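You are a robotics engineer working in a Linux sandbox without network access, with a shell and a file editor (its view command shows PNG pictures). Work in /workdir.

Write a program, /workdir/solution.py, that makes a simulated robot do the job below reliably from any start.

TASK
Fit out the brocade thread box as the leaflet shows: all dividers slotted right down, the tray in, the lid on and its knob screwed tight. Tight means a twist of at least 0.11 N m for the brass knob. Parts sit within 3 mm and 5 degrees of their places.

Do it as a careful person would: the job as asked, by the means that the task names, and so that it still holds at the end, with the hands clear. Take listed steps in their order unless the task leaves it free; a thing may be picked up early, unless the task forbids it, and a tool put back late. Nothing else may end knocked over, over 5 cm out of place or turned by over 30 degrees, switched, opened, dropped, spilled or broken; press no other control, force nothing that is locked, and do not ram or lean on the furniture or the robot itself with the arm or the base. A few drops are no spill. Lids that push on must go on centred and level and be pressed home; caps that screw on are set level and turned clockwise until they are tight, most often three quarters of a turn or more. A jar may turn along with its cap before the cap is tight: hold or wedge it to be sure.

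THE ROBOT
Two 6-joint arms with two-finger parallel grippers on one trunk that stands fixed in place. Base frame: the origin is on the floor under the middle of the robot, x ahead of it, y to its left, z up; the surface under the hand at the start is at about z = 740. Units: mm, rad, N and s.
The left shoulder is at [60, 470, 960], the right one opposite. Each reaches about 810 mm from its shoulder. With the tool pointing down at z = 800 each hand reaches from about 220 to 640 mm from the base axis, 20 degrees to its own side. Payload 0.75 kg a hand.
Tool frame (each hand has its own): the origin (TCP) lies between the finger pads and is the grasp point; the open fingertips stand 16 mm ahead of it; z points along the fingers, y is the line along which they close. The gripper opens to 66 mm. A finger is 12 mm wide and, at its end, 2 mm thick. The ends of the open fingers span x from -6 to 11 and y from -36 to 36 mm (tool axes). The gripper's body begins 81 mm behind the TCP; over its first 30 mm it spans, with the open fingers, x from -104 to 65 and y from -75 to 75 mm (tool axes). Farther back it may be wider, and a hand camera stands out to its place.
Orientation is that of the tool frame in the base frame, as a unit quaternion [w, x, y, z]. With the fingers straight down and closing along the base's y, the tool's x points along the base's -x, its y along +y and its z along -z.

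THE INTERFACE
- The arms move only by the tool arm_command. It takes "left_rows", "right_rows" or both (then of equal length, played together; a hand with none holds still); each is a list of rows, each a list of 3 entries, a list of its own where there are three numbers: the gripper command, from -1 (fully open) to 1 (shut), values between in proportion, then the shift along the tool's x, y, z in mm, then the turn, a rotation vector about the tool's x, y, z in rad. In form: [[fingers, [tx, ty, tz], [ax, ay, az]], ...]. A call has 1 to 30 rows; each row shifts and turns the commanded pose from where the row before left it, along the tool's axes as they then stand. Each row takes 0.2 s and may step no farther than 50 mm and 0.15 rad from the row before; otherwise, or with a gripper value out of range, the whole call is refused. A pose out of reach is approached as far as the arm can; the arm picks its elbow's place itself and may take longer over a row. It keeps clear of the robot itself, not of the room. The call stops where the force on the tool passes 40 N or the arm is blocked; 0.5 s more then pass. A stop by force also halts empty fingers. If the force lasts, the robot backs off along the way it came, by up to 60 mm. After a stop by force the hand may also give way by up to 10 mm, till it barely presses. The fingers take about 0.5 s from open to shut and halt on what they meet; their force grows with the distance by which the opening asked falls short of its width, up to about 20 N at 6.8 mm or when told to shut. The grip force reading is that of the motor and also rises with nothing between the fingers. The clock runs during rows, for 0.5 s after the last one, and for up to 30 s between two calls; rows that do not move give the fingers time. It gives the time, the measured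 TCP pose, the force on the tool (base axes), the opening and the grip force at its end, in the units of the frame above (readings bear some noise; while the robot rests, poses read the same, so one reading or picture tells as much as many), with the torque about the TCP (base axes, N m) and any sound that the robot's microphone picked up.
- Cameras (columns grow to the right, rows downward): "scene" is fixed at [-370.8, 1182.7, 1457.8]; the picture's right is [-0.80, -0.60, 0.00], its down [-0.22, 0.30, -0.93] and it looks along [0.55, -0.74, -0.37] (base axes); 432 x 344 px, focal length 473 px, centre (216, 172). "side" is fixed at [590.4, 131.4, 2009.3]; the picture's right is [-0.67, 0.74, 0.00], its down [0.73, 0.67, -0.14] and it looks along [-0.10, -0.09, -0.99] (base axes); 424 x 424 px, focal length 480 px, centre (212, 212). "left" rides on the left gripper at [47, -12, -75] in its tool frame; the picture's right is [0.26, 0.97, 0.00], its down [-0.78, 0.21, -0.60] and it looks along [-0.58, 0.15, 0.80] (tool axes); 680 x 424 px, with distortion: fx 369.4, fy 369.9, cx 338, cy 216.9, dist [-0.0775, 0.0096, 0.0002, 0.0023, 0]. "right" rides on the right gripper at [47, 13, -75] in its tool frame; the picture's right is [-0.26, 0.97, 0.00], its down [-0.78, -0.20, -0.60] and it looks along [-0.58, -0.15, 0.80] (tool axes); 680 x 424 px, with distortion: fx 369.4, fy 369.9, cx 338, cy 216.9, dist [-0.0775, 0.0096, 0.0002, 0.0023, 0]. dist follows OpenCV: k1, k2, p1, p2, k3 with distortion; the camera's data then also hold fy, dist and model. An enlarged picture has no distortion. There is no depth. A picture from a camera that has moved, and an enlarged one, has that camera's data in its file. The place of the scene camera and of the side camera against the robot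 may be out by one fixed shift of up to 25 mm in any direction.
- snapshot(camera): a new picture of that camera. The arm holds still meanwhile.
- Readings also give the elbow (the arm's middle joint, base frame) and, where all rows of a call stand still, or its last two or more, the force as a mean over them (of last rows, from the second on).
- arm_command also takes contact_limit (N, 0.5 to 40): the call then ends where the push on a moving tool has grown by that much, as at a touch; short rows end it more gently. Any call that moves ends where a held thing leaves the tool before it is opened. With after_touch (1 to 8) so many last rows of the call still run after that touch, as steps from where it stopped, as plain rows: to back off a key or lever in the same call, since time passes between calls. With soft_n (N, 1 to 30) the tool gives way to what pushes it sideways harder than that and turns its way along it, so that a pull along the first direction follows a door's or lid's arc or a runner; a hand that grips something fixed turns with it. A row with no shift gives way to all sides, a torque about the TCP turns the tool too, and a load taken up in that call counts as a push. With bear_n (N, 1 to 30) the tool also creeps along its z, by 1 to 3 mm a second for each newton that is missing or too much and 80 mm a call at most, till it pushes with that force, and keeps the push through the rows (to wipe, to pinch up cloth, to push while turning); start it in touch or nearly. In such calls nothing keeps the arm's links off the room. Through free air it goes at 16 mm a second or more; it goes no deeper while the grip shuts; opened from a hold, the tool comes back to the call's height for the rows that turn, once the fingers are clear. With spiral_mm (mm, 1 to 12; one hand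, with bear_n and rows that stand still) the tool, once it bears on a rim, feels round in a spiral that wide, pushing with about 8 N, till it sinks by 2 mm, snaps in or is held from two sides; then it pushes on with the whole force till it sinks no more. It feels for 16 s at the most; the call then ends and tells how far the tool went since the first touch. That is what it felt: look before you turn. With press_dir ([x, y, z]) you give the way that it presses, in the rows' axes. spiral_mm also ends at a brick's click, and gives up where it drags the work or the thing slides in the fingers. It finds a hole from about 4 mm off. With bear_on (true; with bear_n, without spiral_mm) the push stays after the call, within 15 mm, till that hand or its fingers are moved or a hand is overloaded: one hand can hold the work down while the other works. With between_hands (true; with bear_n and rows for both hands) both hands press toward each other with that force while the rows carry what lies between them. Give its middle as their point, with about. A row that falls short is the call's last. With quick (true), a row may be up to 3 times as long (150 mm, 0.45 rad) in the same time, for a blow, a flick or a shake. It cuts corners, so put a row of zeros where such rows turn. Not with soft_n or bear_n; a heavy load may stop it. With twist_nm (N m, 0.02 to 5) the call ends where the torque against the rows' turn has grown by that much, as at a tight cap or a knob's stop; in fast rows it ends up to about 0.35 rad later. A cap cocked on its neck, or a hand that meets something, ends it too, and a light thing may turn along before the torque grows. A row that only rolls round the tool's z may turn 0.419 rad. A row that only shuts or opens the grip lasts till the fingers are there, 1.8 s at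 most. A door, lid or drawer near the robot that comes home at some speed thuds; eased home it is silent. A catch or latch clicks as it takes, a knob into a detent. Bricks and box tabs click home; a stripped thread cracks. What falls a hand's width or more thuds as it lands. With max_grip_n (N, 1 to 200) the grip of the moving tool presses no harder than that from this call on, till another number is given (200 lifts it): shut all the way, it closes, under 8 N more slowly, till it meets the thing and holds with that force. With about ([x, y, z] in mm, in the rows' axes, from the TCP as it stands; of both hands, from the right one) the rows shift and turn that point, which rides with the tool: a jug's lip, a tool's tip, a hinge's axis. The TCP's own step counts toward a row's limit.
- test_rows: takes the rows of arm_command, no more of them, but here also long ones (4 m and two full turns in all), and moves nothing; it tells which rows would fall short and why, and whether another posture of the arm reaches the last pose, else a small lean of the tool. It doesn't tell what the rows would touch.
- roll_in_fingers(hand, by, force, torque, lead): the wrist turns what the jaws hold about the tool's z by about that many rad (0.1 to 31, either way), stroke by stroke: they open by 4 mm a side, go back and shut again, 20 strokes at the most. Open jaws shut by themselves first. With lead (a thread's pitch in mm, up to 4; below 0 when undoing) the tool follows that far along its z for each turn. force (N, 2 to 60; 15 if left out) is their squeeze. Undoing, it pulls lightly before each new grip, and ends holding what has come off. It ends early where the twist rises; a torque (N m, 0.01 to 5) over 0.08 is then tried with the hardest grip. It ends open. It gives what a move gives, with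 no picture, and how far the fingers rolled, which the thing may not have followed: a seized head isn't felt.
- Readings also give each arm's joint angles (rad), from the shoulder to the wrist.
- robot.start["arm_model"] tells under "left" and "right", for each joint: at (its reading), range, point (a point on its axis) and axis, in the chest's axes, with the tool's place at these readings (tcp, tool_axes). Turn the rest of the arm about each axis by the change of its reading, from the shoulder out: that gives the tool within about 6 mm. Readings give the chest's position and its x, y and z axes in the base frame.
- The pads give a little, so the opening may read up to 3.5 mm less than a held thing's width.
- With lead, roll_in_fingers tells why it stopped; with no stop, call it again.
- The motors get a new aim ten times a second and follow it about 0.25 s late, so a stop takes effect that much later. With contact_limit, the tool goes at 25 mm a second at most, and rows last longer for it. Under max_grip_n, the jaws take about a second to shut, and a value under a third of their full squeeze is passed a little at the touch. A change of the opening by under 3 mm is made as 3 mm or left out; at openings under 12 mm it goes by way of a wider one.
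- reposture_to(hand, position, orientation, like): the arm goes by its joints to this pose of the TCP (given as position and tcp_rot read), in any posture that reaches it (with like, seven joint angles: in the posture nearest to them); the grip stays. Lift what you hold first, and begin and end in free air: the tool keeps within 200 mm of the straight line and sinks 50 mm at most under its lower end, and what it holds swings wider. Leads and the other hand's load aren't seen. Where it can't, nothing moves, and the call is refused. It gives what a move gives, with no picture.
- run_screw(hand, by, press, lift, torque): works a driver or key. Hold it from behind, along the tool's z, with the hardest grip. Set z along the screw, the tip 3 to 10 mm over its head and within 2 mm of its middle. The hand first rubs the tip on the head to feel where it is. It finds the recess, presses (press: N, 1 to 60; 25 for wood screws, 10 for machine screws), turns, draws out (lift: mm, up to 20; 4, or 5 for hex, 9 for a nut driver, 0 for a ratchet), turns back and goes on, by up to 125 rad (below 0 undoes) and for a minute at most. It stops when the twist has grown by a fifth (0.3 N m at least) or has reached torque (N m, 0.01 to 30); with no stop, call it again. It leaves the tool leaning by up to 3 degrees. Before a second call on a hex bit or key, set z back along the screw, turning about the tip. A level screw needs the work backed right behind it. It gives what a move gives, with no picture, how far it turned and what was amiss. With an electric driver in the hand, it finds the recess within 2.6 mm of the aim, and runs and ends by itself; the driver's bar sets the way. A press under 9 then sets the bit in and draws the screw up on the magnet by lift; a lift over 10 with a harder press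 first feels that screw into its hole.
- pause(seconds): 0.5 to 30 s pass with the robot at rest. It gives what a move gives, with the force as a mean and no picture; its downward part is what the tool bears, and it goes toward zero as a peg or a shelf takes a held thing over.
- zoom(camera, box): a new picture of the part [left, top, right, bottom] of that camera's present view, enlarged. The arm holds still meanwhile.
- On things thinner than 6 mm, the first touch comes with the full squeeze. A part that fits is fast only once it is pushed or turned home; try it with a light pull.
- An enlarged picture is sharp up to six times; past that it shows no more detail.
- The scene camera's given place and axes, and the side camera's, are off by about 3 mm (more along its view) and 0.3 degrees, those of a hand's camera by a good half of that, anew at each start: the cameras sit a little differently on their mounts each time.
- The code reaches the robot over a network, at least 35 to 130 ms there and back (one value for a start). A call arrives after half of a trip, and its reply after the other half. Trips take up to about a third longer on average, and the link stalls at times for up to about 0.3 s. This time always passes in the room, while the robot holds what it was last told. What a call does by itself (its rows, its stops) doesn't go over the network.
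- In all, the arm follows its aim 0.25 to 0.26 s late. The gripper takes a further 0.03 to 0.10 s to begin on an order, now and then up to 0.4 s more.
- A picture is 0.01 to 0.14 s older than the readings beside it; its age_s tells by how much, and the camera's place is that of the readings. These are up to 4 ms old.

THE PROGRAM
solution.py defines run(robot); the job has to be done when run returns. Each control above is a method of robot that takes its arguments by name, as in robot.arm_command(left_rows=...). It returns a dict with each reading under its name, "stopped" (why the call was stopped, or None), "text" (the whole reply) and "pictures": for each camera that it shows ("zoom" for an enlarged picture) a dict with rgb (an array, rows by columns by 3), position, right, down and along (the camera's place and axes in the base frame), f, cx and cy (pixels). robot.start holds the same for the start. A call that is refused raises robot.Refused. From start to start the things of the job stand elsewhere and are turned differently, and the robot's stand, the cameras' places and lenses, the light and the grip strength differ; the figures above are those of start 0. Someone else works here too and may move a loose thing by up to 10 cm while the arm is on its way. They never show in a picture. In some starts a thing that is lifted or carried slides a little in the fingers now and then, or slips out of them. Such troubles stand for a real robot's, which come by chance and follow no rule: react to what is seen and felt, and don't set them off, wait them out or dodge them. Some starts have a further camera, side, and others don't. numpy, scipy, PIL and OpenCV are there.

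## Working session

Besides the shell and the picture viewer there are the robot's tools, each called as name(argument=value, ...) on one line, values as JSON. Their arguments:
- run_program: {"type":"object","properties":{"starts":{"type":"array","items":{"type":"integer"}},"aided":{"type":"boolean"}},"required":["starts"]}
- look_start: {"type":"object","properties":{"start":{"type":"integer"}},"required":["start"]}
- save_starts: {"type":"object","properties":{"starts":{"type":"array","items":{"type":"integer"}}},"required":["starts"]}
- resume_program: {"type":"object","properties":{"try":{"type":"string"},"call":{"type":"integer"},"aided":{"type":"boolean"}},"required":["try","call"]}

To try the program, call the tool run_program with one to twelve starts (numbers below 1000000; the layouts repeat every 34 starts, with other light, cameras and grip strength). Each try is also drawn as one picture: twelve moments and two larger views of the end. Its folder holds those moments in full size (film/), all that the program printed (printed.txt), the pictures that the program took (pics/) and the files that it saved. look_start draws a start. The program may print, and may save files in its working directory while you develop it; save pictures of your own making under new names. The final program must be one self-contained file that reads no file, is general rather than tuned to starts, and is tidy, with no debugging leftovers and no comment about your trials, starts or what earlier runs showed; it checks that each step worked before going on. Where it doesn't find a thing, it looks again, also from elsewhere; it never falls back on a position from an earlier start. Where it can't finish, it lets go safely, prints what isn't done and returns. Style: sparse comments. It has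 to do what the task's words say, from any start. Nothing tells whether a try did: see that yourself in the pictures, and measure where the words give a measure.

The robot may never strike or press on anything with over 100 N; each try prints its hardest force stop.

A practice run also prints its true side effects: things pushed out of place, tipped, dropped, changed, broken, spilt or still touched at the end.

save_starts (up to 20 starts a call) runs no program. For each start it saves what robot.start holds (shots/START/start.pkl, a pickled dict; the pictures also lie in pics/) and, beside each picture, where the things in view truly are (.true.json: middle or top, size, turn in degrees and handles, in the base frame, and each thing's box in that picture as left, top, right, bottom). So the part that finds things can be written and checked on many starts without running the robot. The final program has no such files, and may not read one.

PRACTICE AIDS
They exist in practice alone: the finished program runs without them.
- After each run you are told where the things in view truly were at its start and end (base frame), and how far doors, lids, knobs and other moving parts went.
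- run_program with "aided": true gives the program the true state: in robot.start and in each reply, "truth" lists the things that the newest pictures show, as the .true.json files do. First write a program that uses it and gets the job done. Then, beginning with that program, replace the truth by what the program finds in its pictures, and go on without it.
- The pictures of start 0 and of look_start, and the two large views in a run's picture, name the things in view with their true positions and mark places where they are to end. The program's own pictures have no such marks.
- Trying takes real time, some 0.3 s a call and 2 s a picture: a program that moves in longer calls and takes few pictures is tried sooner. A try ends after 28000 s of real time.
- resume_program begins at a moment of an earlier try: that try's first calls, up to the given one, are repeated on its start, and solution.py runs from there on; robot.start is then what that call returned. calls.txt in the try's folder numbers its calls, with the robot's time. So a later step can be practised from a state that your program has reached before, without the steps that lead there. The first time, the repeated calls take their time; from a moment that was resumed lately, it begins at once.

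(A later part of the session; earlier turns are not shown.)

```bash
cd /workdir && cat src/c_vision.py src/b_shapes.py
```

```text
# ---------------------------------------------------------------- vision

# What the left hand's fingers cover of its own camera's view, at unit distance; the right hand is its mirror image.
OPEN_FINGERS = ([(-1.1, -.28), (-.29, -.35), (-.28, -.2), (-.74, .7), (-1.1, .7)],
                [(.3, -.19), (1.1, .2), (1.1, .7), (.4, .7), (.25, -.08)])
SHUT_FINGERS = ([(.02, -.26), (-.62, -.14), (-.78, .3), (-1., .7), (1.1, .7), (.86, .1), (.48, .03)],)


class View:
    """A picture with its camera's pose T; hidden marks the pixels that the hand's own fingers cover."""

    def __init__(self, pic):
        self.rgb = np.asarray(pic['rgb'], np.float32)
        self.h, self.w = self.rgb.shape[:2]
        self.f = np.array([pic['f'], pic.get('fy', pic['f'])], float)
        self.c = np.array([pic['cx'], pic['cy']], float) - .5
        self.dist = np.array(pic.get('dist', np.zeros(5)), float)
        self.T = pose(pic['position'], square([pic['right'], pic['down'], pic['along']]))
        self.hidden = np.zeros((self.h, self.w), np.uint8)
        self.smooth = cv2.GaussianBlur(self.rgb, (0, 0), .7)
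        self.light = np.percentile(self.rgb[::4, ::4].mean(2), 85)
        self.maps = {}

    def hide_fingers(self, hand, opening):
        for outline in (OPEN_FINGERS if opening > 8 else ()) + (SHUT_FINGERS if opening < 60 else ()):
            corners = np.array(outline) * [100 if hand == 'left' else -100, 100]
            cv2.fillPoly(self.hidden, [np.int32(self.pixels(np.c_[corners, np.full(len(corners), 100.)]))], 1)

    def pixels(self, C):
        """Pixels of points given in the camera's frame."""
        n = np.clip(C[..., :2] / np.maximum(C[..., 2:], 1.), -1.8, 1.8)
        if self.dist.any():
            k1, k2, p1, p2, k3 = self.dist
            x, y = n[..., 0], n[..., 1]
            r = x * x + y * y
            n = np.stack([x * k + 2 * p1 * x * y + p2 * (r + 2 * x * x), y * k + p1 * (r + 2 * y * y) + 2 * p2 * x * y], -1)
        return n * self.f + self.c

    def project(self, P):
        return self.pixels(apply(inv(self.T), P))

    def on_plane(self, uv, z):
        K = np.array([[self.f[0], 0, self.c[0]], [0, self.f[1], self.c[1]], [0, 0, 1]])
        n = cv2.undistortPoints(np.asarray(uv, float).reshape(-1, 1, 2), K, self.dist)[:, 0]
        d = np.c_[n, np.ones(len(n))] @ self.T[:3, :3].T
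        return self.T[:3, 3] + d * ((z - self.T[2, 3]) / np.minimum(d[:, 2:], -1e-3))

    def clear(self, uv, margin=3):
        x, y = np.round(uv[..., 0]).astype(int), np.round(uv[..., 1]).astype(int)
        ok = (x >= margin) & (x < self.w - margin) & (y >= margin) & (y < self.h - margin)
        return ok & (self.hidden[np.clip(y, 0, self.h - 1), np.clip(x, 0, self.w - 1)] == 0)


def blocked(eye, P, blocks, slack=.4):
    """Which of the points P lie behind one of the blocks, seen from eye."""
    d = eye - P
    d = np.where(np.abs(d) < 1e-9, 1e-9, d)[:, None]
    a, b = (blocks[:, 0] + slack - P[:, None]) / d, (blocks[:, 1] - slack - P[:, None]) / d
    near, far = np.minimum(a, b).max(2), np.maximum(a, b).min(2)
    return ((near < far) & (far > 0) & (near < 1)).any(1)


def showing(shape, eye):
    """Which of a shape's edge points show from an eye in its frame, and how squarely their two faces look at it."""
    look = unit(eye - shape.points)
    c1, c2 = (shape.n1 * look).sum(1), (shape.n2 * look).sum(1)
    ok = (np.maximum(c1, c2) > 0) & (np.abs((shape.tangents * look).sum(1)) < .97)
    if not shape.creases:
        ok &= np.minimum(c1, c2) <= 0
    return ok & ~blocked(eye, shape.points, shape.blocks), c1, c2


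class Edges:
    """The edge points of a shape at pose T that a view should show; others are (blocks, pose) that may hide them."""

    def __init__(self, view, shape, T, others=()):
        ok, c1, c2 = showing(shape, apply(inv(T), view.T[:3, 3]))
        M = inv(view.T) @ T
        C = apply(M, shape.points)
        ok &= (C[:, 2] > 20) & view.clear(view.pixels(C))
        for blocks, U in others:
            ok &= ~blocked(apply(inv(U), view.T[:3, 3]), apply(inv(U) @ T, shape.points), blocks)
        P, c1, c2 = shape.points[ok], c1[ok], c2[ok]
        self.view, self.points, self.weights, self.dark = view, P, shape.weights[ok], shape.dark

        def px(Q):
            return view.pixels(apply(M, Q))
        self.uv = px(P)
        self.along = unit(px(P + .1 * shape.tangents[ok]) - self.uv)
        normal = self.along[:, ::-1] * [1, -1]
        # Normals point toward the first face if it shows, else toward the part.
        toward = np.where((c1 > 0)[:, None], shape.into[ok], -shape.n1[ok])
        self.normal = normal * np.where((normal * (px(P + .1 * toward) - self.uv)).sum(1) < 0, -1, 1)[:, None]
        crease = (c1 > 0) & (c2 > 0)
        self.keys = np.where(crease[:, None], shape.keys[ok], shape.hues[ok])
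        self.weights = self.weights * np.where(crease & ~shape.keys[ok].any(1), shape.creases, 1.)
        moves = [np.broadcast_to(e, P.shape) for e in np.eye(3)] + [np.cross(e, P) for e in np.eye(3)]
        self.J = np.stack([((px(P + 1e-3 * m) - self.uv) * self.normal).sum(1) * 1e3 for m in moves], 1)

    def profiles(self, reach):
        """Edge strength along each normal, -reach to reach pixels: on a scale up to 1, and as plain slope."""
        steps = np.arange(-reach - 1, reach + 2)
        at = (self.uv[:, None] + steps[:, None] * self.normal[:, None]).astype(np.float32)
        line = 0
        for k in (-3, -1.5, 0, 1.5, 3):
            m = at + (k * self.along[:, None]).astype(np.float32)
            line = line + cv2.remap(self.view.smooth, m[..., 0], m[..., 1], cv2.INTER_LINEAR, borderMode=cv2.BORDER_REPLICATE) / 5
        slope = line[:, 2:] - line[:, :-2]
        g = slope / (line[:, 1:-1] + 25)
        size = np.linalg.norm(g, axis=2)
        lean = (g * self.keys[:, None]).sum(2)
        size = np.where(self.keys.any(1)[:, None], np.clip(4 * lean, 0, size), size)
        size *= self.view.clear(at[:, 1:-1], 1)
        strength = size ** 2 / (size ** 2 + .12 ** 2)
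        if self.dark:
            # A glint or the pattern on a dark part has more dark beyond it; its outline has not.
            gray = np.pad(line.mean(2), ((0, 0), (3, 0)), 'edge')
            beyond = np.minimum(np.minimum(gray[:, :-5], gray[:, 1:-4]), gray[:, 2:-3])
            strength *= np.clip(beyond / self.view.light * 3 - .8, 0, 1)
        return strength, np.linalg.norm(slope, axis=2) * (size > .06)


class Fit:
    def __init__(self, T, cov, score=0., count=0, shown=0):
        self.T, self.cov, self.score, self.count, self.shown = T, cov, score, count, shown

    def good(self, score=.5, count=40):
        return self.score >= score and self.count >= count


def peaks(slope):
    """Local maxima of the profiles, with their fractional offsets."""
    a, b, c = slope[:, :-2], slope[:, 1:-1], slope[:, 2:]
    top = (b > a) & (b >= c) & (b > 0)
    return np.pad(top, ((0, 0), (1, 1))), np.pad(np.clip(.5 * (a - c) / np.minimum(a - 2 * b + c, -1e-6), -.5, .5), ((0, 0), (1, 1)))


def vote(sets, centre, cov, rng):
    """The pose step, drawn from about centre, that puts most edge points on edges."""
    J = np.vstack([e.J for e in sets])
    w = np.concatenate([e.weights for e in sets])
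    reach = int(np.clip(np.percentile(np.abs(J @ centre) + 3 * np.sqrt(((J @ cov) * J).sum(1)), 90), 5, 70))
    got = [e.profiles(reach) for e in sets]
    marks = np.pad(np.vstack([s * peaks(p)[0] for s, p in got]), ((0, 0), (12, 12)))
    rows, info = np.arange(len(J)), np.linalg.inv(cov)
    mean, now = centre, cov
    for _ in range(9):
        blur = float(np.clip(.35 * np.median(np.sqrt(((J @ now) * J).sum(1))), .9, 5))
        field = marks.copy()
        for k in range(1, int(2.5 * blur) + 1):
            near = np.exp(-.5 * (k / blur) ** 2) * marks
            field[:, k:] = np.maximum(field[:, k:], near[:, :-k])
            field[:, :-k] = np.maximum(field[:, :-k], near[:, k:])
        D = mean + rng.standard_normal((700, 6)) @ np.linalg.cholesky(now).T
        at = np.clip(np.rint(D @ J.T).astype(int) + reach + 12, 0, field.shape[1] - 1)
        score = field[rows, at] @ w / w.sum() - .002 * (((D - centre) @ info) * (D - centre)).sum(1)
        best = D[np.argsort(-score)[:35]]
        mean, now = best.mean(0), 1.3 * np.cov(best.T) + .05 * now
    return mean


def fit(views, shape, T0, cov, others=(), tries=2):
    """Fits a shape's pose to the views, given that it lies at T0 with that covariance."""
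    rng = np.random.default_rng(0)
    best, info = Fit(T0, cov), np.linalg.inv(cov)

    def edges(T):
        sets = [Edges(v, shape, T, others) for v in views]
        return [e for e in sets if len(e.uv)]
    for _ in range(tries):
        T = T0
        for scale in (1., .15):
            sets = edges(T)
            if sum(len(e.uv) for e in sets) < 12:
                return best
            T = nudge(T, vote(sets, np.zeros(6), cov * scale, rng))
        result = None
        for gate in (3., 2., 1.5, 1.2, 1.2):
            sets = edges(T)
            if not sets:
                break
            J = np.vstack([e.J for e in sets])
            w = np.concatenate([e.weights for e in sets])
            strength, slope = (np.vstack(x) for x in zip(*[e.profiles(5) for e in sets]))
            top, frac = peaks(slope)
            where = np.arange(-5, 6) + frac
            scale = np.concatenate([np.full(len(e.uv), np.clip(e.view.f[0] / 900, 1, 1.6)) for e in sets])[:, None]
            merit = top * strength * np.exp(-.5 * (where / (gate * scale)) ** 2)
            rows, k = np.arange(len(J)), merit.argmax(1)
            miss, merit = where[rows, k], merit[rows, k]
            W = w * merit / 1.5 ** 2
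            H = (J.T * W) @ J + info
            T = nudge(T, np.linalg.solve(H, J.T @ (W * miss) + info @ offset(T, T0)))
            result = Fit(T, np.linalg.inv(H), float(w @ merit / w.sum()), int((merit > .3).sum()), len(merit))
        if result and result.score > best.score:
            best = result
        if best.score > .75:
            break
    return best


def edge_maps(view, slack):
    """Edge strength in eight directions, widened by slack pixels."""
    if slack not in view.maps:
        log = np.log(view.smooth + 25)
        gx, gy = cv2.Sobel(log, -1, 1, 0) / 4, cv2.Sobel(log, -1, 0, 1) / 4
        full = np.sqrt((gx * gx + gy * gy).sum(2)) + 1e-6
        maps = []
        for a in np.arange(8) * np.pi / 8:
            g = np.linalg.norm(gx * np.float32(np.cos(a)) + gy * np.float32(np.sin(a)), axis=2)
            m = (g * g / (g * g + .15 ** 2) * (g > .95 * full) * (view.hidden == 0)).astype(np.float32)
            m = cv2.dilate(cv2.blur(m, (3, 3)), np.ones((slack, slack), np.uint8))
            m = cv2.GaussianBlur(m, (0, 0), slack / 3)
            maps.append(m - .7 * cv2.blur(m, (8 * slack, 8 * slack)))
        view.maps[slack] = np.array(maps)
    return view.maps[slack]


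def sweep(view, shape, spots, turns, slack):
    """The upright poses, among the spots and turns, at which the shape's edges best meet the picture's; best first."""
    spots = spots[view.clear(view.project(spots + shape.corners.mean(0)), -60)]
    tiles = np.floor(spots[:, :2] / 130) @ [1, 100]
    maps, found = edge_maps(view, slack), []
    for tile, turn in product(np.unique(tiles), turns):
        shifts = spots[tiles == tile]
        T = turned(shifts.mean(0), turn)
        keep = np.flatnonzero(showing(shape, apply(inv(T), view.T[:3, 3]))[0])
        keep = keep[::max(1, len(keep) // 80)]
        P, w = apply(T, shape.points[keep]), shape.weights[keep]
        d = view.project(P + shape.tangents[keep] @ T[:3, :3].T) - view.project(P)
        way = np.rint(np.arctan2(d[:, 0], -d[:, 1]) * 8 / np.pi).astype(int) % 8
        uv = view.project(P + (shifts - T[:3, 3])[:, None])
        x, y = np.clip(np.rint(uv), 0, [view.w - 1, view.h - 1]).astype(int).transpose(2, 0, 1)
        score = (maps[way, y, x] * view.clear(uv)) @ w / w.sum()
        found += [(score[i], shifts[i], turn) for i in np.argsort(-score)[:40 // len(turns) + 1]]
    poses = []
    for _, p, turn in sorted(found, key=lambda f: -f[0]):
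        if all(np.linalg.norm(p - T[:3, 3]) > 18 or abs(wrap(turn - yaw_of(T), np.pi)) > .2 for T in poses):
            poses.append(turned(p, turn))
            yield poses[-1]


def tint(view, shape, T):
    """How a shape at T differs from the ground around it, as the logarithm of the ratio of their colours."""
    rng = np.random.default_rng(0)
    blocks = shape.blocks[rng.integers(len(shape.blocks), size=300)]
    inner = blocks[:, 0] + (blocks[:, 1] - blocks[:, 0]) * rng.uniform(.15, .85, (300, 3))
    around = unit(rng.normal(size=(300, 3)) * [1, 1, 0]) * (np.abs(shape.corners[0, :2]).max() + rng.uniform(15, 60, (300, 1)))
    colours = []
    for P in (inner, around):
        uv = view.project(apply(T, P))
        x, y = np.rint(uv[view.clear(uv)]).astype(int).T
        if len(x) < 30:
            return np.zeros(3)
        colours.append(np.log(view.smooth[y, x] + 8))
    bright = colours[1].sum(1) >= np.percentile(colours[1].sum(1), 50)
    return np.median(colours[0], axis=0) - np.median(colours[1][bright], axis=0)

# ---------------------------------------------------------------- the parts

BOX = np.array([200., 140., 78.])
WALL, FLOOR, LEDGE, LINER = 5., 4., 44., 5.
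TRAY = np.array([188., 128., 26.])
TRAY_WALL, TRAY_FLOOR, SPINE_TOP = 3., 3., 25.
CARD, SLOT, MOUTH, CORNER = 3., 3.8, 2.5, 4.
LID, PLUG, STUD = np.array([206., 146., 10.]), 6., 10.
KNOB, NECK = (26., 18.), 6.
RAIL, RAILS_AT, RACK_SLOTS = (12., 320., 12.), (-38., 38.), np.arange(-140., 141., 40.)
LONG_AT, CROSS_AT = (-21.5, 21.5), (-47., 0., 47.)
BRIGHT = unit([1, 1, 1])
HUES = {'long': unit([1, -.7, -.3]), 'cross': unit([-1, .6, .4]), 'low': unit([.7, .3, -1]), 'tray': unit([-1, 0, 1]),
        'knob': unit([.8, .2, -1])}


class Shape:
    """Edges of a part as points, each with the two faces that meet there, and the blocks that hide them."""

    def __init__(self, hue=None, creases=.5, dark=False):
        self.hue, self.creases, self.dark, self.rows, self.blocks = hue, creases, dark, [], []

    def edge(self, a, b, n1, n2, convex=True, key=None, step=4., weight=1., tinted=True):
        a, b, n1, n2 = (np.array(v, float) for v in (a, b, n1, n2))
        t = unit(b - a)
        into = unit(np.cross(n1, t))
        into *= np.sign(into @ n2) * (-1 if convex else 1)
        n = max(1, int(np.linalg.norm(b - a) / step + .47))
        key = np.zeros(3) if key is None else key
        hue = self.hue if tinted and self.hue is not None else np.zeros(3)
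        for s in (np.arange(n) + .5) / n:
            self.rows.append(np.r_[a + s * (b - a), t, n1, n2, into, key, hue, weight])

    def ring(self, hx, hy, z, n1, outward, **more):
        for sx, sy in ((1, 0), (-1, 0), (0, 1), (0, -1)):
            c, d = np.array([sx * hx, sy * hy, z]), np.array([abs(sy) * hx, abs(sx) * hy, 0])
            self.edge(c - d, c + d, n1, (sx * outward, sy * outward, 0), **more)

    def posts(self, hx, hy, z0, z1, convex=True, **more):
        s = 1 if convex else -1
        for sx in (-1, 1):
            for sy in (-1, 1):
                self.edge((sx * hx, sy * hy, z0), (sx * hx, sy * hy, z1), (s * sx, 0, 0), (0, s * sy, 0), convex, **more)

    def drum(self, r, z0, z1, weight=1., sides=24):
        ring = [rot([0, 0, 2 * np.pi * i / sides])[:, 0] for i in range(sides)]
        for a, b, c in zip(ring, ring[1:] + ring[:1], ring[2:] + ring[:2]):
            self.edge(r * a + z1 * UP, r * b + z1 * UP, UP, unit(a + b), weight=weight)
            self.edge(r * a + z0 * UP, r * b + z0 * UP, -UP, unit(a + b), weight=weight / 2)
            self.edge(r * b + z0 * UP, r * b + z1 * UP, unit(a + b), unit(b + c), step=2., weight=weight)
        self.block((-.7 * r, -.7 * r, z0), (.7 * r, .7 * r, z1))

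    def block(self, lo, hi):
        self.blocks.append(np.sort([lo, hi], axis=0))

    def shell(self, size, wall, floor):
        hx, hy, h = size[0] / 2, size[1] / 2, size[2]
        self.block((-hx, -hy, 0), (hx, hy, floor))
        for s in (-1, 1):
            self.block((s * hx, -hy, 0), (s * (hx - wall), hy, h))
            self.block((-hx, s * hy, 0), (hx, s * (hy - wall), h))

    def card(self, length, z0, z1, slots, depth, corner):
        """An upright card along x; slots are cut from above if depth > 0, else from below."""
        h = length / 2

        def side(z, d):
            line = [(-h + corner, z)]
            for x in slots if d else ():
                m = np.sign(d) * MOUTH
                line += [(x - SLOT / 2 - MOUTH, z), (x - SLOT / 2, z - m), (x - SLOT / 2, z - d),
                         (x + SLOT / 2, z - d), (x + SLOT / 2, z - m), (x + SLOT / 2 + MOUTH, z)]
            return line + [(h - corner, z)]
        loop = (side(z0, min(depth, 0)) + [(h, z0 + corner), (h, z1 - corner)]
                + side(z1, max(depth, 0))[::-1] + [(-h, z1 - corner), (-h, z0 + corner)])
        for (xa, za), (xb, zb) in zip(loop, loop[1:] + loop[:1]):
            if np.hypot(xb - xa, zb - za) < 4.5:
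                continue
            n = unit([zb - za, 0, xa - xb])
            for s in (-1, 1):
                y = s * CARD / 2
                self.edge((xa, y, za), (xb, y, zb), n, (0, s, 0), key=BRIGHT if n[2] > .9 else None,
                          step=4. if abs(n[2]) > .9 else 2.5)
        self.block((-h, -CARD / 2, z0), (h, CARD / 2, z1))

    def done(self):
        r = np.array(self.rows)
        self.points, self.tangents, self.n1, self.n2, self.into, self.keys, self.hues = np.split(r[:, :21], 7, axis=1)
        self.weights = r[:, 21]
        self.blocks = np.array(self.blocks, float)
        lo, hi = self.points.min(0), self.points.max(0)
        self.corners = np.array([(x, y, z) for x in (lo[0], hi[0]) for y in (lo[1], hi[1]) for z in (lo[2], hi[2])])
        return self


def box_shape():
    s = Shape()
    hx, hy, h = BOX[0] / 2, BOX[1] / 2, BOX[2]
    ix, iy = hx - WALL, hy - WALL
    s.ring(hx, hy, h, UP, 1, key=BRIGHT, step=5.)
    s.ring(ix, iy, h, UP, -1, key=BRIGHT, step=5.)
    s.ring(hx, hy, 0, -UP, 1, step=10., weight=.5)
    s.posts(hx, hy, 0, h, step=8.)
    s.shell(BOX, WALL, FLOOR)
    for e in (-1, 1):
        x = e * (ix - LINER)
        cuts = (-iy - SLOT / 2,) + LONG_AT + (iy + SLOT / 2,)
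        for a, b in zip(cuts, cuts[1:]):
            s.edge((x, a + 5, LEDGE), (x, b - 5, LEDGE), UP, (-e, 0, 0), key=BRIGHT, step=6.)
            s.edge((e * ix, a + 5, LEDGE), (e * ix, b - 5, LEDGE), UP, (-e, 0, 0), False, key=BRIGHT, step=6.)
            s.block((x, a + SLOT / 2, 0), (e * ix, b - SLOT / 2, LEDGE))
        for y in LONG_AT:
            for d in (-1, 1):
                s.edge((x, y + d * SLOT / 2, FLOOR + 6), (x, y + d * SLOT / 2, LEDGE - 4), (-e, 0, 0), (0, -d, 0), step=5.)
    return s.done()


def tray_shape():
    s = Shape(HUES['tray'])
    hx, hy, h = TRAY[0] / 2, TRAY[1] / 2, TRAY[2]
    s.ring(hx, hy, h, UP, 1, key=BRIGHT, step=5.)
    s.ring(hx - TRAY_WALL, hy - TRAY_WALL, h, UP, -1, key=BRIGHT, step=5.)
    s.ring(hx - TRAY_WALL, hy - TRAY_WALL, TRAY_FLOOR, UP, -1, convex=False, key=BRIGHT, step=8., weight=.7)
    s.ring(hx, hy, 0, -UP, 1, step=8., weight=.7, tinted=False)
    s.posts(hx, hy, 0, h, tinted=False)
    s.shell(TRAY, TRAY_WALL, TRAY_FLOOR)
    s.card(TRAY[0] - 2 * TRAY_WALL, TRAY_FLOOR, SPINE_TOP, CROSS_AT, 11., CORNER)
    return s.done()


def lid_shape():
    s = Shape(-BRIGHT, creases=0., dark=True)
    hx, hy = LID[:2] / 2 - .2
    s.ring(hx, hy, LID[2], UP, 1, step=5.)
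    s.ring(hx, hy, PLUG, -UP, 1, step=5., weight=.3)
    s.block((-hx, -hy, PLUG), (hx, hy, LID[2]))
    return s.done()


def knob_shape():
    s = Shape(HUES['knob'], creases=0.)
    s.drum(KNOB[0] / 2 + .3, NECK, KNOB[1] - 1.7)
    return s.done()


def rack_shape():
    s = Shape(-BRIGHT)
    ends = np.r_[-RAIL[1] / 2, np.repeat(RACK_SLOTS, 2) + np.tile([-2, 2], len(RACK_SLOTS)), RAIL[1] / 2]
    w, h = RAIL[0] / 2, RAIL[2]
    for x, (a, b) in product(RAILS_AT, ends.reshape(-1, 2)):
        for e, y in ((-1, a), (1, b)):
            s.edge((x + e * w, a, h), (x + e * w, b, h), UP, (e, 0, 0), key=BRIGHT, step=7.)
            s.edge((x + e * w, a, 0), (x + e * w, b, 0), -UP, (e, 0, 0), step=12., weight=.4)
            if abs(y) == RAIL[1] / 2:
                s.edge((x - w, y, h), (x + w, y, h), UP, (0, e, 0), key=BRIGHT, step=2.)
        s.block((x - w, a, 0), (x + w, b, h))
    return s.done()


def fingers_shape():
    """The outline of the open fingertips as their own hand's camera sees it, in the tool's frame."""
    s = Shape(-BRIGHT)
    for e in (-1, 1):
        s.edge((8, 33 * e, 15.85), (0, 33 * e, 15.9), (0, -e, 0), UP, step=.7)
        s.edge((8.65, 35 * e, 14), (15.45, 50 * e, -20), (1, 0, .3), (-.5, e, .5), step=2.4)
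    s.block((-6, -36, 0), (-5, -35, 1))
    return s.done()


def divider_shape(kind):
    s = Shape(HUES[kind])
    length, height, slots, depth = DIVIDERS[kind]
    s.card(length, 0., height, slots, depth, CORNER)
    return s.done()


DIVIDERS = {'long': (189., 40., CROSS_AT, 20.), 'cross': (129., 40., LONG_AT, -20.), 'low': (121., 22., (0.,), -11.)}
SHAPES = {'fingers': fingers_shape(), 'box': box_shape(), 'tray': tray_shape(), 'lid': lid_shape(), 'knob': knob_shape(),
          'rack': rack_shape(), **{kind: divider_shape(kind) for kind in DIVIDERS}}

# The solid parts of a hand that holds something thin, in the tool's frame.
GRIPPER = np.array([[(-9, -9, -8), (11, 9, 17)], [(-16, -22, -40), (20, 22, -8)], [(-22, -35, -60), (24, 35, -40)],
                    [(-28, -45, -81), (30, 45, -60)], [(-104, -75, -220), (65, 75, -81)]], float)
```

```bash
cd /workdir && cat src/a_geom.py; cat mk.sh tail.py tools/lg.py tools/ed.py exp_fin.py; ls runs | tail -30
```

```text
"""Fits out the brocade thread box: dividers, tray, lid and knob, in the leaflet's order."""
from copy import copy
from functools import cache
from itertools import islice, product

import cv2
import numpy as np
from scipy.optimize import least_squares, linear_sum_assignment
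from scipy.spatial.transform import Rotation

UP = np.array([0., 0., 1.])
HANDS = ('left', 'right')


# ---------------------------------------------------------------- geometry

def unit(v):
    v = np.asarray(v, float)
    return v / np.maximum(np.linalg.norm(v, axis=-1, keepdims=True), 1e-9)


def wrap(angle, period=2 * np.pi):
    return (angle + period / 2) % period - period / 2


def rot(v):
    return cv2.Rodrigues(np.asarray(v, float))[0]


def rotvec(R):
    return Rotation.from_matrix(R).as_rotvec()


def square(axes):
    """The rotation whose columns are nearest to these three axes."""
    u, _, v = np.linalg.svd(np.array(axes, float).T)
    return u @ v


def pose(p=(0, 0, 0), R=None):
    T = np.eye(4)
    T[:3, 3] = p
    if R is not None:
        T[:3, :3] = R
    return T


def shifted(T, shifts):
    poses = np.tile(T, (len(shifts), 1, 1))
    poses[:, :3, 3] += shifts
    return poses


def about(point, turn):
    return pose(point, rot(turn)) @ pose(-np.asarray(point, float))


def turned(p, yaw):
    return pose(p, rot([0, 0, yaw]))


def inv(T):
    return pose(-T[:3, :3].T @ T[:3, 3], T[:3, :3].T)


def apply(T, P):
    return np.asarray(P, float) @ T[:3, :3].T + T[:3, 3]


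def yaw_of(T):
    return np.arctan2(T[1, 0], T[0, 0])


def tilt_of(T):
    return np.degrees(np.arccos(np.clip(T[2, 2], -1, 1)))


def nudge(T, d):
    """T shifted by d[:3] and turned by d[3:], both in its own axes."""
    return T @ pose(d[:3], rot(d[3:]))


def offset(A, B):
    """The d for which nudge(A, d) is B."""
    D = inv(A) @ B
    return np.r_[D[:3, 3], rotvec(D[:3, :3])]


def raised(T, dz):
    return pose((0, 0, dz)) @ T


def between(A, B, s):
    R = A[:3, :3]
    return pose(A[:3, 3] + s * (B[:3, 3] - A[:3, 3]), R @ rot(s * rotvec(R.T @ B[:3, :3])))


def pointing(yaw, lean=0., tip=0.):
    """Tool axes for fingers that point down and lean toward yaw; tip leans them along their closing line."""
    return rot([0, 0, yaw]) @ np.diag([-1., 1., -1.]) @ rot([0, -lean, 0]) @ rot([tip, 0, 0])


def spread(mm, deg):
    """Covariance of a pose from its standard deviations."""
    return np.diag(np.r_[np.ones(3) * mm, np.radians(np.ones(3) * deg)] ** 2)


def carried(cov, M):
    """The covariance of T @ M, given that of T."""
    A = np.zeros((6, 6))
    A[:3, :3] = A[3:, 3:] = M[:3, :3].T
    A[:3, 3:] = M[:3, :3].T @ np.cross(np.eye(3), M[:3, 3]).T
    return A @ cov @ A.T
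#!/bin/sh
# usage: mk.sh [expfile] [statefile]
cd /workdir; cat src/[a-g]_*.py tools/hook.py ${1:-exp.py} tail.py > solution.py
[ -n "$2" ] && echo "STATE='$(cat $2)'" >> solution.py
python3 -m py_compile solution.py
def run(robot):
    try: main(Spy(robot))
    except Exception as e:
        log(_tb.format_exc()); print('EXC',repr(e))
#!/usr/bin/env python3
# lg.py run_start from_call to_call [exclude-regex] [include-regex]
import sys,re,glob
d=glob.glob('/workdir/runs/%s*'%sys.argv[1].replace(':','_start'))[0]; a=int(sys.argv[2]); b=int(sys.argv[3])
ex=sys.argv[4] if len(sys.argv)>4 and sys.argv[4] else 'settle|TEXT'; inc=sys.argv[5] if len(sys.argv)>5 else ''
for l in open(d+'/log.txt'):
    m=re.match(r'\s*[\d.]+ c(\d+) (.*)',l)
    if not m or not a<=int(m[1])<=b or re.search(ex,m[2]) or not re.search(inc,m[2]): continue
    t=re.sub(r'\s+',' ',m[2]).replace('[ ','[').replace(' ]',']').replace(' yaw ',' ').replace(' tilt ',' t').replace('np.float64','')
    t=re.sub(r'(\d)\.0?(?=[ ,\]])',r'\1',t).replace('-0 ','0 ').replace('-0]','0]')
    print(m[1],t.strip()[:190])
def sub(f, a, b, n=1):
    s = open(f).read()
    assert s.count(a) >= 1, (f, a)
    if n == 1: assert s.count(a) == 1, (f, a, s.count(a))
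    open(f, 'w').write(s.replace(a, b))
def cut(f, a, b, new):
    s = open(f).read(); i = s.index(a); j = s.index(b, i + 1) if b else len(s)
    open(f, 'w').write(s[:i] + new + s[j:])
A, B, C, D, E, F, G = ['/workdir/src/' + n for n in ('a_geom.py', 'b_shapes.py', 'c_vision.py', 'd_arm.py', 'e_cell.py', 'f_hands.py', 'g_job.py')]
def main(robot):
    c = restore(robot, STATE)
    for t in c.things: t.__dict__.setdefault('hold', t.kind)
    try: c.finish()
    except Trouble: log(_tb.format_exc()); print('trouble')
    c.tidy_up()
026_start28
027_start28
028_start28
029_start28
030_start28
032_start34
032_start36
032_start41
032_start47
032_start51
032_start53
032_start63
033_start102
033_start103
033_start104
033_start109
033_start116
033_start131
034_start104
035_start104
036_start104
037_start104
038_start140
038_start141
038_start142
038_start143
038_start144
038_start145
038_start146
038_start147
```

```bash
cd /workdir && python3 tools/lg.py 038:143 120 230 'settle|TEXT' | cut -c1-200; for s in 140 141 142 144 145 146 147; do echo == $s; python3 tools/lg.py 038:$s 0 900 'zzzz' 'LOST|knob at|stroke|tighten|LID\?|held again' | cut -c1-170; done
```

```text
120 fit v034 box 0.82/293/316 [349.8 -1.6 743.9] 64.7 t0.1 step [-0.4 0.4 0.4] [0 -0.1 0] true [353, 1] 746 -115 0
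123 fit v035 box 0.78/348/360 [349.6 -2.2 743.3] 64.7 t0.1 step [-1.1 0.3 -0.2] [-0.1 0.1 -0.1] true [353, 1] 746 -115 0
127 fit v036 box 0.91/336/345 [350.1 -1.6 743.8] 64.8 t0.1 step [-0.3 0.2 0.3] [0 0 0] true [353, 1] 746 -115 0
130 fit v037 box 0.87/329/354 [350 -1.7 744.5] 64.7 t0.1 step [-0.5 0.3 1] [-0.1 0 0] true [353, 1] 746 -115 0
133 fit v038 box 0.91/306/315 [349.9 -1.2 744.5] 64.7 t0 step [0 0.6 1] [0 0 -0.1] true [353, 1] 746 -115 0
136 fit v039 box 0.91/275/284 [349.6 -1.7 743.3] 64.8 t0.3 step [-0.6 0.6 -0.2] [0.2 -0.2 0] true [353, 1] 746 -115 0
139 fit v040 box 0.89/344/356 [350.1 -2 744] 64.8 t0 step [-0.7 0 0.5] [0 0 0] true [353, 1] 746 -115 0
142 fit v041 box 0.94/319/321 [350.1 -0.8 743.6] 64.8 t0.2 step [0.4 0.5 0.1] [-0.1 -0.2 0] true [353, 1] 746 -115 0
142 calib ['[471.5 -14.2 743.7] 89.3 t0.0', '[349.5 -1.8 743.7] 64.7 t0.0'] [0.5 1.7 1.1 1.2 1.4 0.6 1 0.9 0.9 0.6 0.8 1.8 1.6 1.1 1.6 0.8 0.5 0.6 0.9 1 0.9 0.8 0.6 1 1.3 1.5 1.1 1.3]
142 left [1.84 0.05 0.2 -3.24 -1.5 1.82 0.01 -0.07 -0.1 -0.04] [-0.09 -0.19 -0.06] [0.15 -0.12 -0.07]
142 right [-0.15 0.53 0.26 -1.55 1.96 -0.04 0.28 0.01 -0.02 -0.25] [0.51 -0.35 0.02] [0.04 0.03 -0.1]
142 calib ['[471.5 -14.2 743.7] 89.3 t0.0', '[349.5 -1.8 743.7] 64.7 t0.0'] [0.5 1.7 1.1 1.2 1.4 0.6 1 0.9 0.9 0.6 0.8 1.8 1.6 1.1 1.6 0.8 0.5 0.6 0.9 1 0.9 0.8 0.6 1 1.3 1.5 1.1 1.3]
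142 left [1.84 0.05 0.2 -3.24 -1.5 1.82 0.01 -0.07 -0.1 -0.04] [-0.09 -0.19 -0.06] [0.15 -0.12 -0.07]
142 right [-0.15 0.53 0.26 -1.55 1.96 -0.04 0.28 0.01 -0.02 -0.25] [0.51 -0.35 0.02] [0.04 0.03 -0.1]
142 CHECKPOINT 142 long
142 ===== long left cost 11.4 lean 15
147 fit v042 long 0.78/195/209 [595.6 243.8 743.2] 89.3 t0.2 step [-0.6 2 -0.4] [-0.2 0 -0.2] true [595, 250] 746 -90 0
150 fit v043 long 0.68/114/127 [597.9 244.1 744] 89.3 t4.6 step [0.1 -2.6 0.4] [-4.6 0 0.1] true [595, 250] 746 -90 0
155 at grasp [-0.8 0.2 -1.3] [0.1 0 -0.1]
156 shut 2.2 [3 -0.8 1]
157 lift 2.2 [0.3 0 1] [0 0.1 0.2] [5.2 -1.4 0]
162 fit v044 box 0.90/276/286 [349.8 -2.4 743.5] 64.6 t0.1 step [-0.4 -0.6 -0.2] [0 0.1 -0.1] true [353, 1] 746 -115 0
162 fit v044 long 0.67/110/127 [369.8 -12.6 833.1] 78.6 t0.6 step [-1.6 -0.8 -0.7] [-0.3 0.6 0.1] true [373, -9] 836 -101 0
162 hover [-0.8 -0.9 85.6] [-0.4 0.4 13.9] [-0.2 -0.3 0.2] 2.2
166 fit v045 box 0.93/246/251 [349.8 -2.8 743.6] 64.4 t0.1 step [-0.4 -0.2 0.1] [0 0 -0.2] true [353, 0] 746 -115 0
166 fit v045 long 0.69/68/80 [368.5 -11.5 794.4] 64.6 t0.4 step [0.1 0.1 0.2] [0 0.3 0.1] true [372, -9] 796 -115 0
166 square seen [0.1 0.8 46.8] [0 0.3 0.1] [-3 3 -1.2] 2.2
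169 in [-0.4 0.1 39.6] [0 0 -0.1] [1.3 -1.4 -0.3] 2.2
171 feel 0 [-0.2 0.1 6.5] [0 0 -0.1]
174 fit v046 box 0.92/324/329 [349.6 -3.4 743.5] 64.4 t0.1 step [-0.6 -0.1 -0.1] [0 0 0] true [353, 0] 746 -115 0
174 fit v046 long 0.64/129/148 [368.4 -11.8 749.8] 64.4 t0.4 step [0.6 0.9 2.3] [-0.2 0.2 0] true [372, -9] 750 -115 0
174 SEATED? long True [0.68 1.14 2.59]
174 CHECKPOINT 174 long
174 ===== long left cost 7.3 lean 9
177 fit v047 long 0.79/199/209 [476.4 245.9 743.8] 89.2 t0.2 step [0.5 1.2 0.1] [-0.2 0 -0.3] true [476, 250] 746 -90 0
180 fit v048 long 0.73/123/131 [478.8 245.9 744] 89.2 t4.3 step [0 -2.3 0.3] [-4.3 0 0] true [476, 250] 746 -90 0
185 at grasp [0.4 1 0.4] [-0.1 0.2 0]
186 shut 2 [0.3 0.8 -1.1]
187 lift 1.8 [-0.1 -0.9 0.7] [0.1 0 -0.1] [-0.6 -0.5 -1.1]
192 fit v049 box 0.94/269/272 [351.2 -3.1 743.4] 64.3 t0.1 step [0.9 -1.3 -0.1] [0.1 0 -0.2] true [354, 0] 746 -115 0
192 fit v049 long 0.63/79/102 [332.8 4.7 833] 78.8 t1.6 step [-1.3 -0.7 -0.6] [-1.1 0.7 0.3] true [335, 7] 835 -101 1
192 hover [-1.1 -1.4 85.6] [-1.6 0.4 14.6] [1.2 -0.5 -0.3] 1.8
197 fit v050 box 0.97/171/171 [350.9 -3.6 743.4] 64.2 t0.2 step [-0.6 0.1 0] [0 0 -0.1] true [354, 0] 746 -115 0
197 fit v050 long 0.60/64/81 [332 6 795.2] 64.3 t0.7 step [0.1 0 0.2] [0 0.5 0] true [335, 8] 798 -115 0
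197 square seen [0.3 -0.2 47.8] [0 0.5 0.1] [-1.8 3.3 -0.4] 1.8
205 in [0.3 -1.2 41] [-0.2 0.1 -0.2] [-1.3 2.2 -0.6] 1.8
207 feel 0 [0.4 -1 6.2] [0 -0.1 -0.1]
210 fit v051 box 0.91/316/325 [350.7 -4.1 743.4] 64.4 t0.2 step [-0.6 0 0] [0 0 0.2] true [354, -1] 746 -115 0
210 fit v051 long 0.64/85/112 [332.9 2.3 733.3] 64.3 t0.3 step [-1.9 -2.8 -14.1] [-0.3 -0.2 -0.1] true [334, 8] 750 -115 0
210 SEATED? long True [1.98 2.86 14.35]
215 fit v053 box 0.89/263/269 [350.4 -3.3 743.5] 64.3 t0.1 step [0.6 0.6 0.1] [0.1 -0.1 -0.1] true [354, -1] 746 -115 0
215 fit v053 long 0.78/123/140 [332.5 6 745.9] 64.7 t0.8 step [0.6 -1.4 -1.6] [-0.3 -0.9 0.4] true [334, 8] 750 -115 0
215 SEATED? long True [0.62 2.03 3.08]
215 Traceback (most recent call last):
== 140
499 LID? [1.1 0.6] [335.1 22.1 744.1] 83.8 t0 [334.2 21.3 745.7] 84 t0.0
526 knob at [0.2 0.3 8.1] [-1.2 0.2 3.5] 24.5
527 knob at [-0.4 -4.6 7.3] [1.7 7.7 4.5] 24.4
540 stroke None 24.4 0.02 [2.9 2.2 5.8] [-1 0.9 -0.5]
544 stroke None 24.6 0.04 [0.3 1.7 5.3] [-0.5 2.5 1.1]
548 stroke None 24.9 0.04 [0.5 0.3 1.3] [0.3 1.1 0.1]
552 stroke None 24.4 -0.01 [-2.5 -1.5 1.1] [0.3 1.5 0.8]
556 stroke None 24.9 0.05 [1.1 -0.4 2.3] [0 0.6 -1.8]
560 stroke None 24.9 0.04 [-0.8 -1.5 4.3] [0.2 1.3 -0.5]
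564 stroke stopped in row 14 (right hand): the torque grew by the amount asked; the commanded pose is now the measured one 24.4 -0.1 [-0.8 -1 1.1] [0.5 0.9 -3.5]
580 tighten [0, -0.01, 0.01] [0.12 0.17 0.13 0.16 0.17 0.21 0.26]
590 LID? [0.9 0.6] [335.6 18 745] 85 t0 [336.5 18.2 744.3] 84.7 t0.0
== 141
507 LID? [1.8 4.9] [380.2 68.1 743.9] 83.9 t0 [379.9 67.5 745.3] 83.9 t0.0
536 knob at [0.7 -0.2 8.6] [-0.4 0.6 0.6] 25.2
537 knob at [1.4 -2.8 1.7] [-0.6 1.9 4.4] 24.8
547 LOST the knob did not start on its stud
== 142
495 LOST a part slipped out of the right hand
540 LID? [0.8 1.9] [387.5 27.1 744.9] 73.2 t0 [385.9 25.1 743.5] 72.5 t0.0
566 knob at [1 -0.5 9.9] [-3 3.2 1.1] 24.8
567 knob at [2.5 -3.8 -1.2] [0.7 -2.2 3.5] 23.0
580 LOST the knob did not start on its stud
== 144
541 LOST something is in the way over the lid
590 LID? [0.7 -1.8] [356.1 -4.5 744.9] 72.8 t0 [356 -7.9 747.6] 72.2 t0.0
619 knob at [-0.2 0.8 6.3] [-1.5 -1 -0.5] 24.5
620 knob at [-1.3 -4.1 6] [0.8 4.9 5.6] 24.1
630 stroke None 24.1 0.04 [1.1 2.4 5.1] [-0.6 0.5 -0.9]
634 stroke None 24.8 0 [-1 -1.7 -0.8] [0 0.4 -0.6]
638 stroke None 24.8 0.01 [-0.5 -1.1 -0.4] [-0.2 -0.1 -1.7]
642 stroke None 24.1 0.03 [-0.5 0 1.8] [0.1 0.3 -1.8]
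646 stroke None 24.7 0.02 [-1.1 -0.6 0.4] [-0.2 0.2 -2.9]
650 stroke None 24.8 0.01 [-1.9 -3.7 1.4] [0.1 0.5 -2.9]
654 stroke stopped in row 14 (right hand): the torque grew by the amount asked; the commanded pose is now the measured one 24.3 -0.08 [1.3 2.9 0.6] [1.7 -0.4 -4.3]
672 tighten [-0.02, 0.01, -0.03] [0.04 0.1 0.12 0.14 0.16 0.19 0.19 0.27 0.26]
682 LID? [1.3 1] [357.1 -12.7 743.4] 74.2 t0 [357.3 -11.6 745] 73.7 t0.0
== 145
494 LID? [1.3 2.8] [346.1 -8.4 744.2] 65.3 t0 [346.1 -8.4 744.2] 65.3 t0.0
525 knob at [0.5 0.1 8.6] [-1.5 3.4 -0.3] 24.5
526 knob at [1.4 -3.6 3.9] [-6.8 7.6 7.4] 24.1
538 stroke None 24.1 0.01 [-2.6 4.1 1.4] [0.1 -0.1 -1.1]
542 stroke None 24.7 0.04 [-0.9 2.2 4] [-0.3 -0.4 -3.1]
546 stroke None 24.7 0 [1.6 -2.8 6.2] [-0.5 -0.3 -3.3]
550 stroke None 24.3 0.04 [-3.5 7 -0.4] [-0.5 -0.1 -3.6]
554 stroke None 24.7 0.03 [-1.5 1.5 1.4] [0.4 -0.9 -3.2]
558 stroke stopped in row 5 (left hand): the torque grew by the amount asked; the commanded pose is now the measured one 24.7 -0.05 [1.5 -2.1 0.5] [0.1 0.4 -5.4]
591 tighten [-0.01, 0.01, 0.05] [-0.01 0.01 0.03 -0.02 0.01 0.01 -0.02 0.03 -0.01 0.02 -0.08 -0.01 0 0.03 -0.01 0 0 0.01 -0.02 -0.01 -0.01 0 -0.01 -0.02]
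== 146
489 LID? [-1 1] [345.9 4.4 744.9] 64.3 t0 [346.4 2.7 743] 64.1 t0.0
493 LOST the knob is not where it was
524 knob at [1.8 -1 12.2] [0.1 -0.4 -0.1] 24.8
525 knob at [-3.3 -1.6 8.6] [5.9 -7.9 6.7] 24.5
536 stroke None 24.5 0.04 [0.6 -0.6 5.4] [-0.7 -0.8 -0.1]
540 stroke None 24.8 0.03 [-2.8 3 3.5] [-0.9 -0.8 -1.2]
544 stroke None 24.5 0.03 [-0.1 -1.6 5.5] [-0.4 -0.9 -1.1]
548 stroke None 24.5 0.02 [-1.2 1.6 4.6] [0 -1.3 -1.5]
552 stroke None 24.8 0.02 [-1 1.8 5.7] [-0.3 -0.9 -2.7]
556 stroke None 24.8 0 [-2.1 2.5 1.9] [-0.3 -1.1 -3.8]
560 stroke stopped in row 15 (left hand): the torque grew by the amount asked; the commanded pose is now the measured one 24.5 -0.12 [2.3 -2.3 1.4] [-0.7 -2.4 -3.8]
576 tighten [0.04, 0, 0.02] [0.17 0.12 0.16 0.19 0.18 0.18 0.3]
587 LID? [1.2 1.5] [345.2 4.3 742.4] 64.5 t0 [346.2 4.7 742.6] 64 t0.0
== 147
515 LID? [-0.4 2.3] [385.8 34.4 743.8] 66.5 t0 [385.8 34.4 743.8] 66.5 t0.0
543 knob at [1.5 -1.2 11.3] [0.5 -0.1 0] 24.6
544 knob at [-2.9 0.8 4.4] [-1.2 1.7 2.2] 24.3
553 stroke None 24.3 0.05 [0.1 -1.1 8.5] [-0.8 -1.1 -0.3]
557 stroke None 24.6 0.03 [2 -1.9 -0.2] [-0.7 -1.3 -1.5]
561 stroke None 24.6 0.01 [0.5 0.2 7.6] [-0.7 -0.1 -3]
565 stroke None 24.2 0.01 [0.7 -2 3.5] [-0.2 -1.4 -3]
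569 stroke None 24.6 0.04 [1.7 -0.7 4.1] [-0.4 -1.2 -3.4]
573 stroke stopped in row 5 (left hand): the torque grew by the amount asked; the commanded pose is now the measured one 24.6 -0.02 [0.9 -2.3 -0.4] [-0.8 -0.8 -3.7]
606 tighten [0, 0.01, 0.03] [0.01 0 -0.01 0.01 0.05 0.03 0.01 0.02 0.02 0.01 -0.01 0.03 0.03 0.01 0.03 0.02 -0.03 0.01 0.01 0.04 -0.01 0.04 0.01 -0.03]
```

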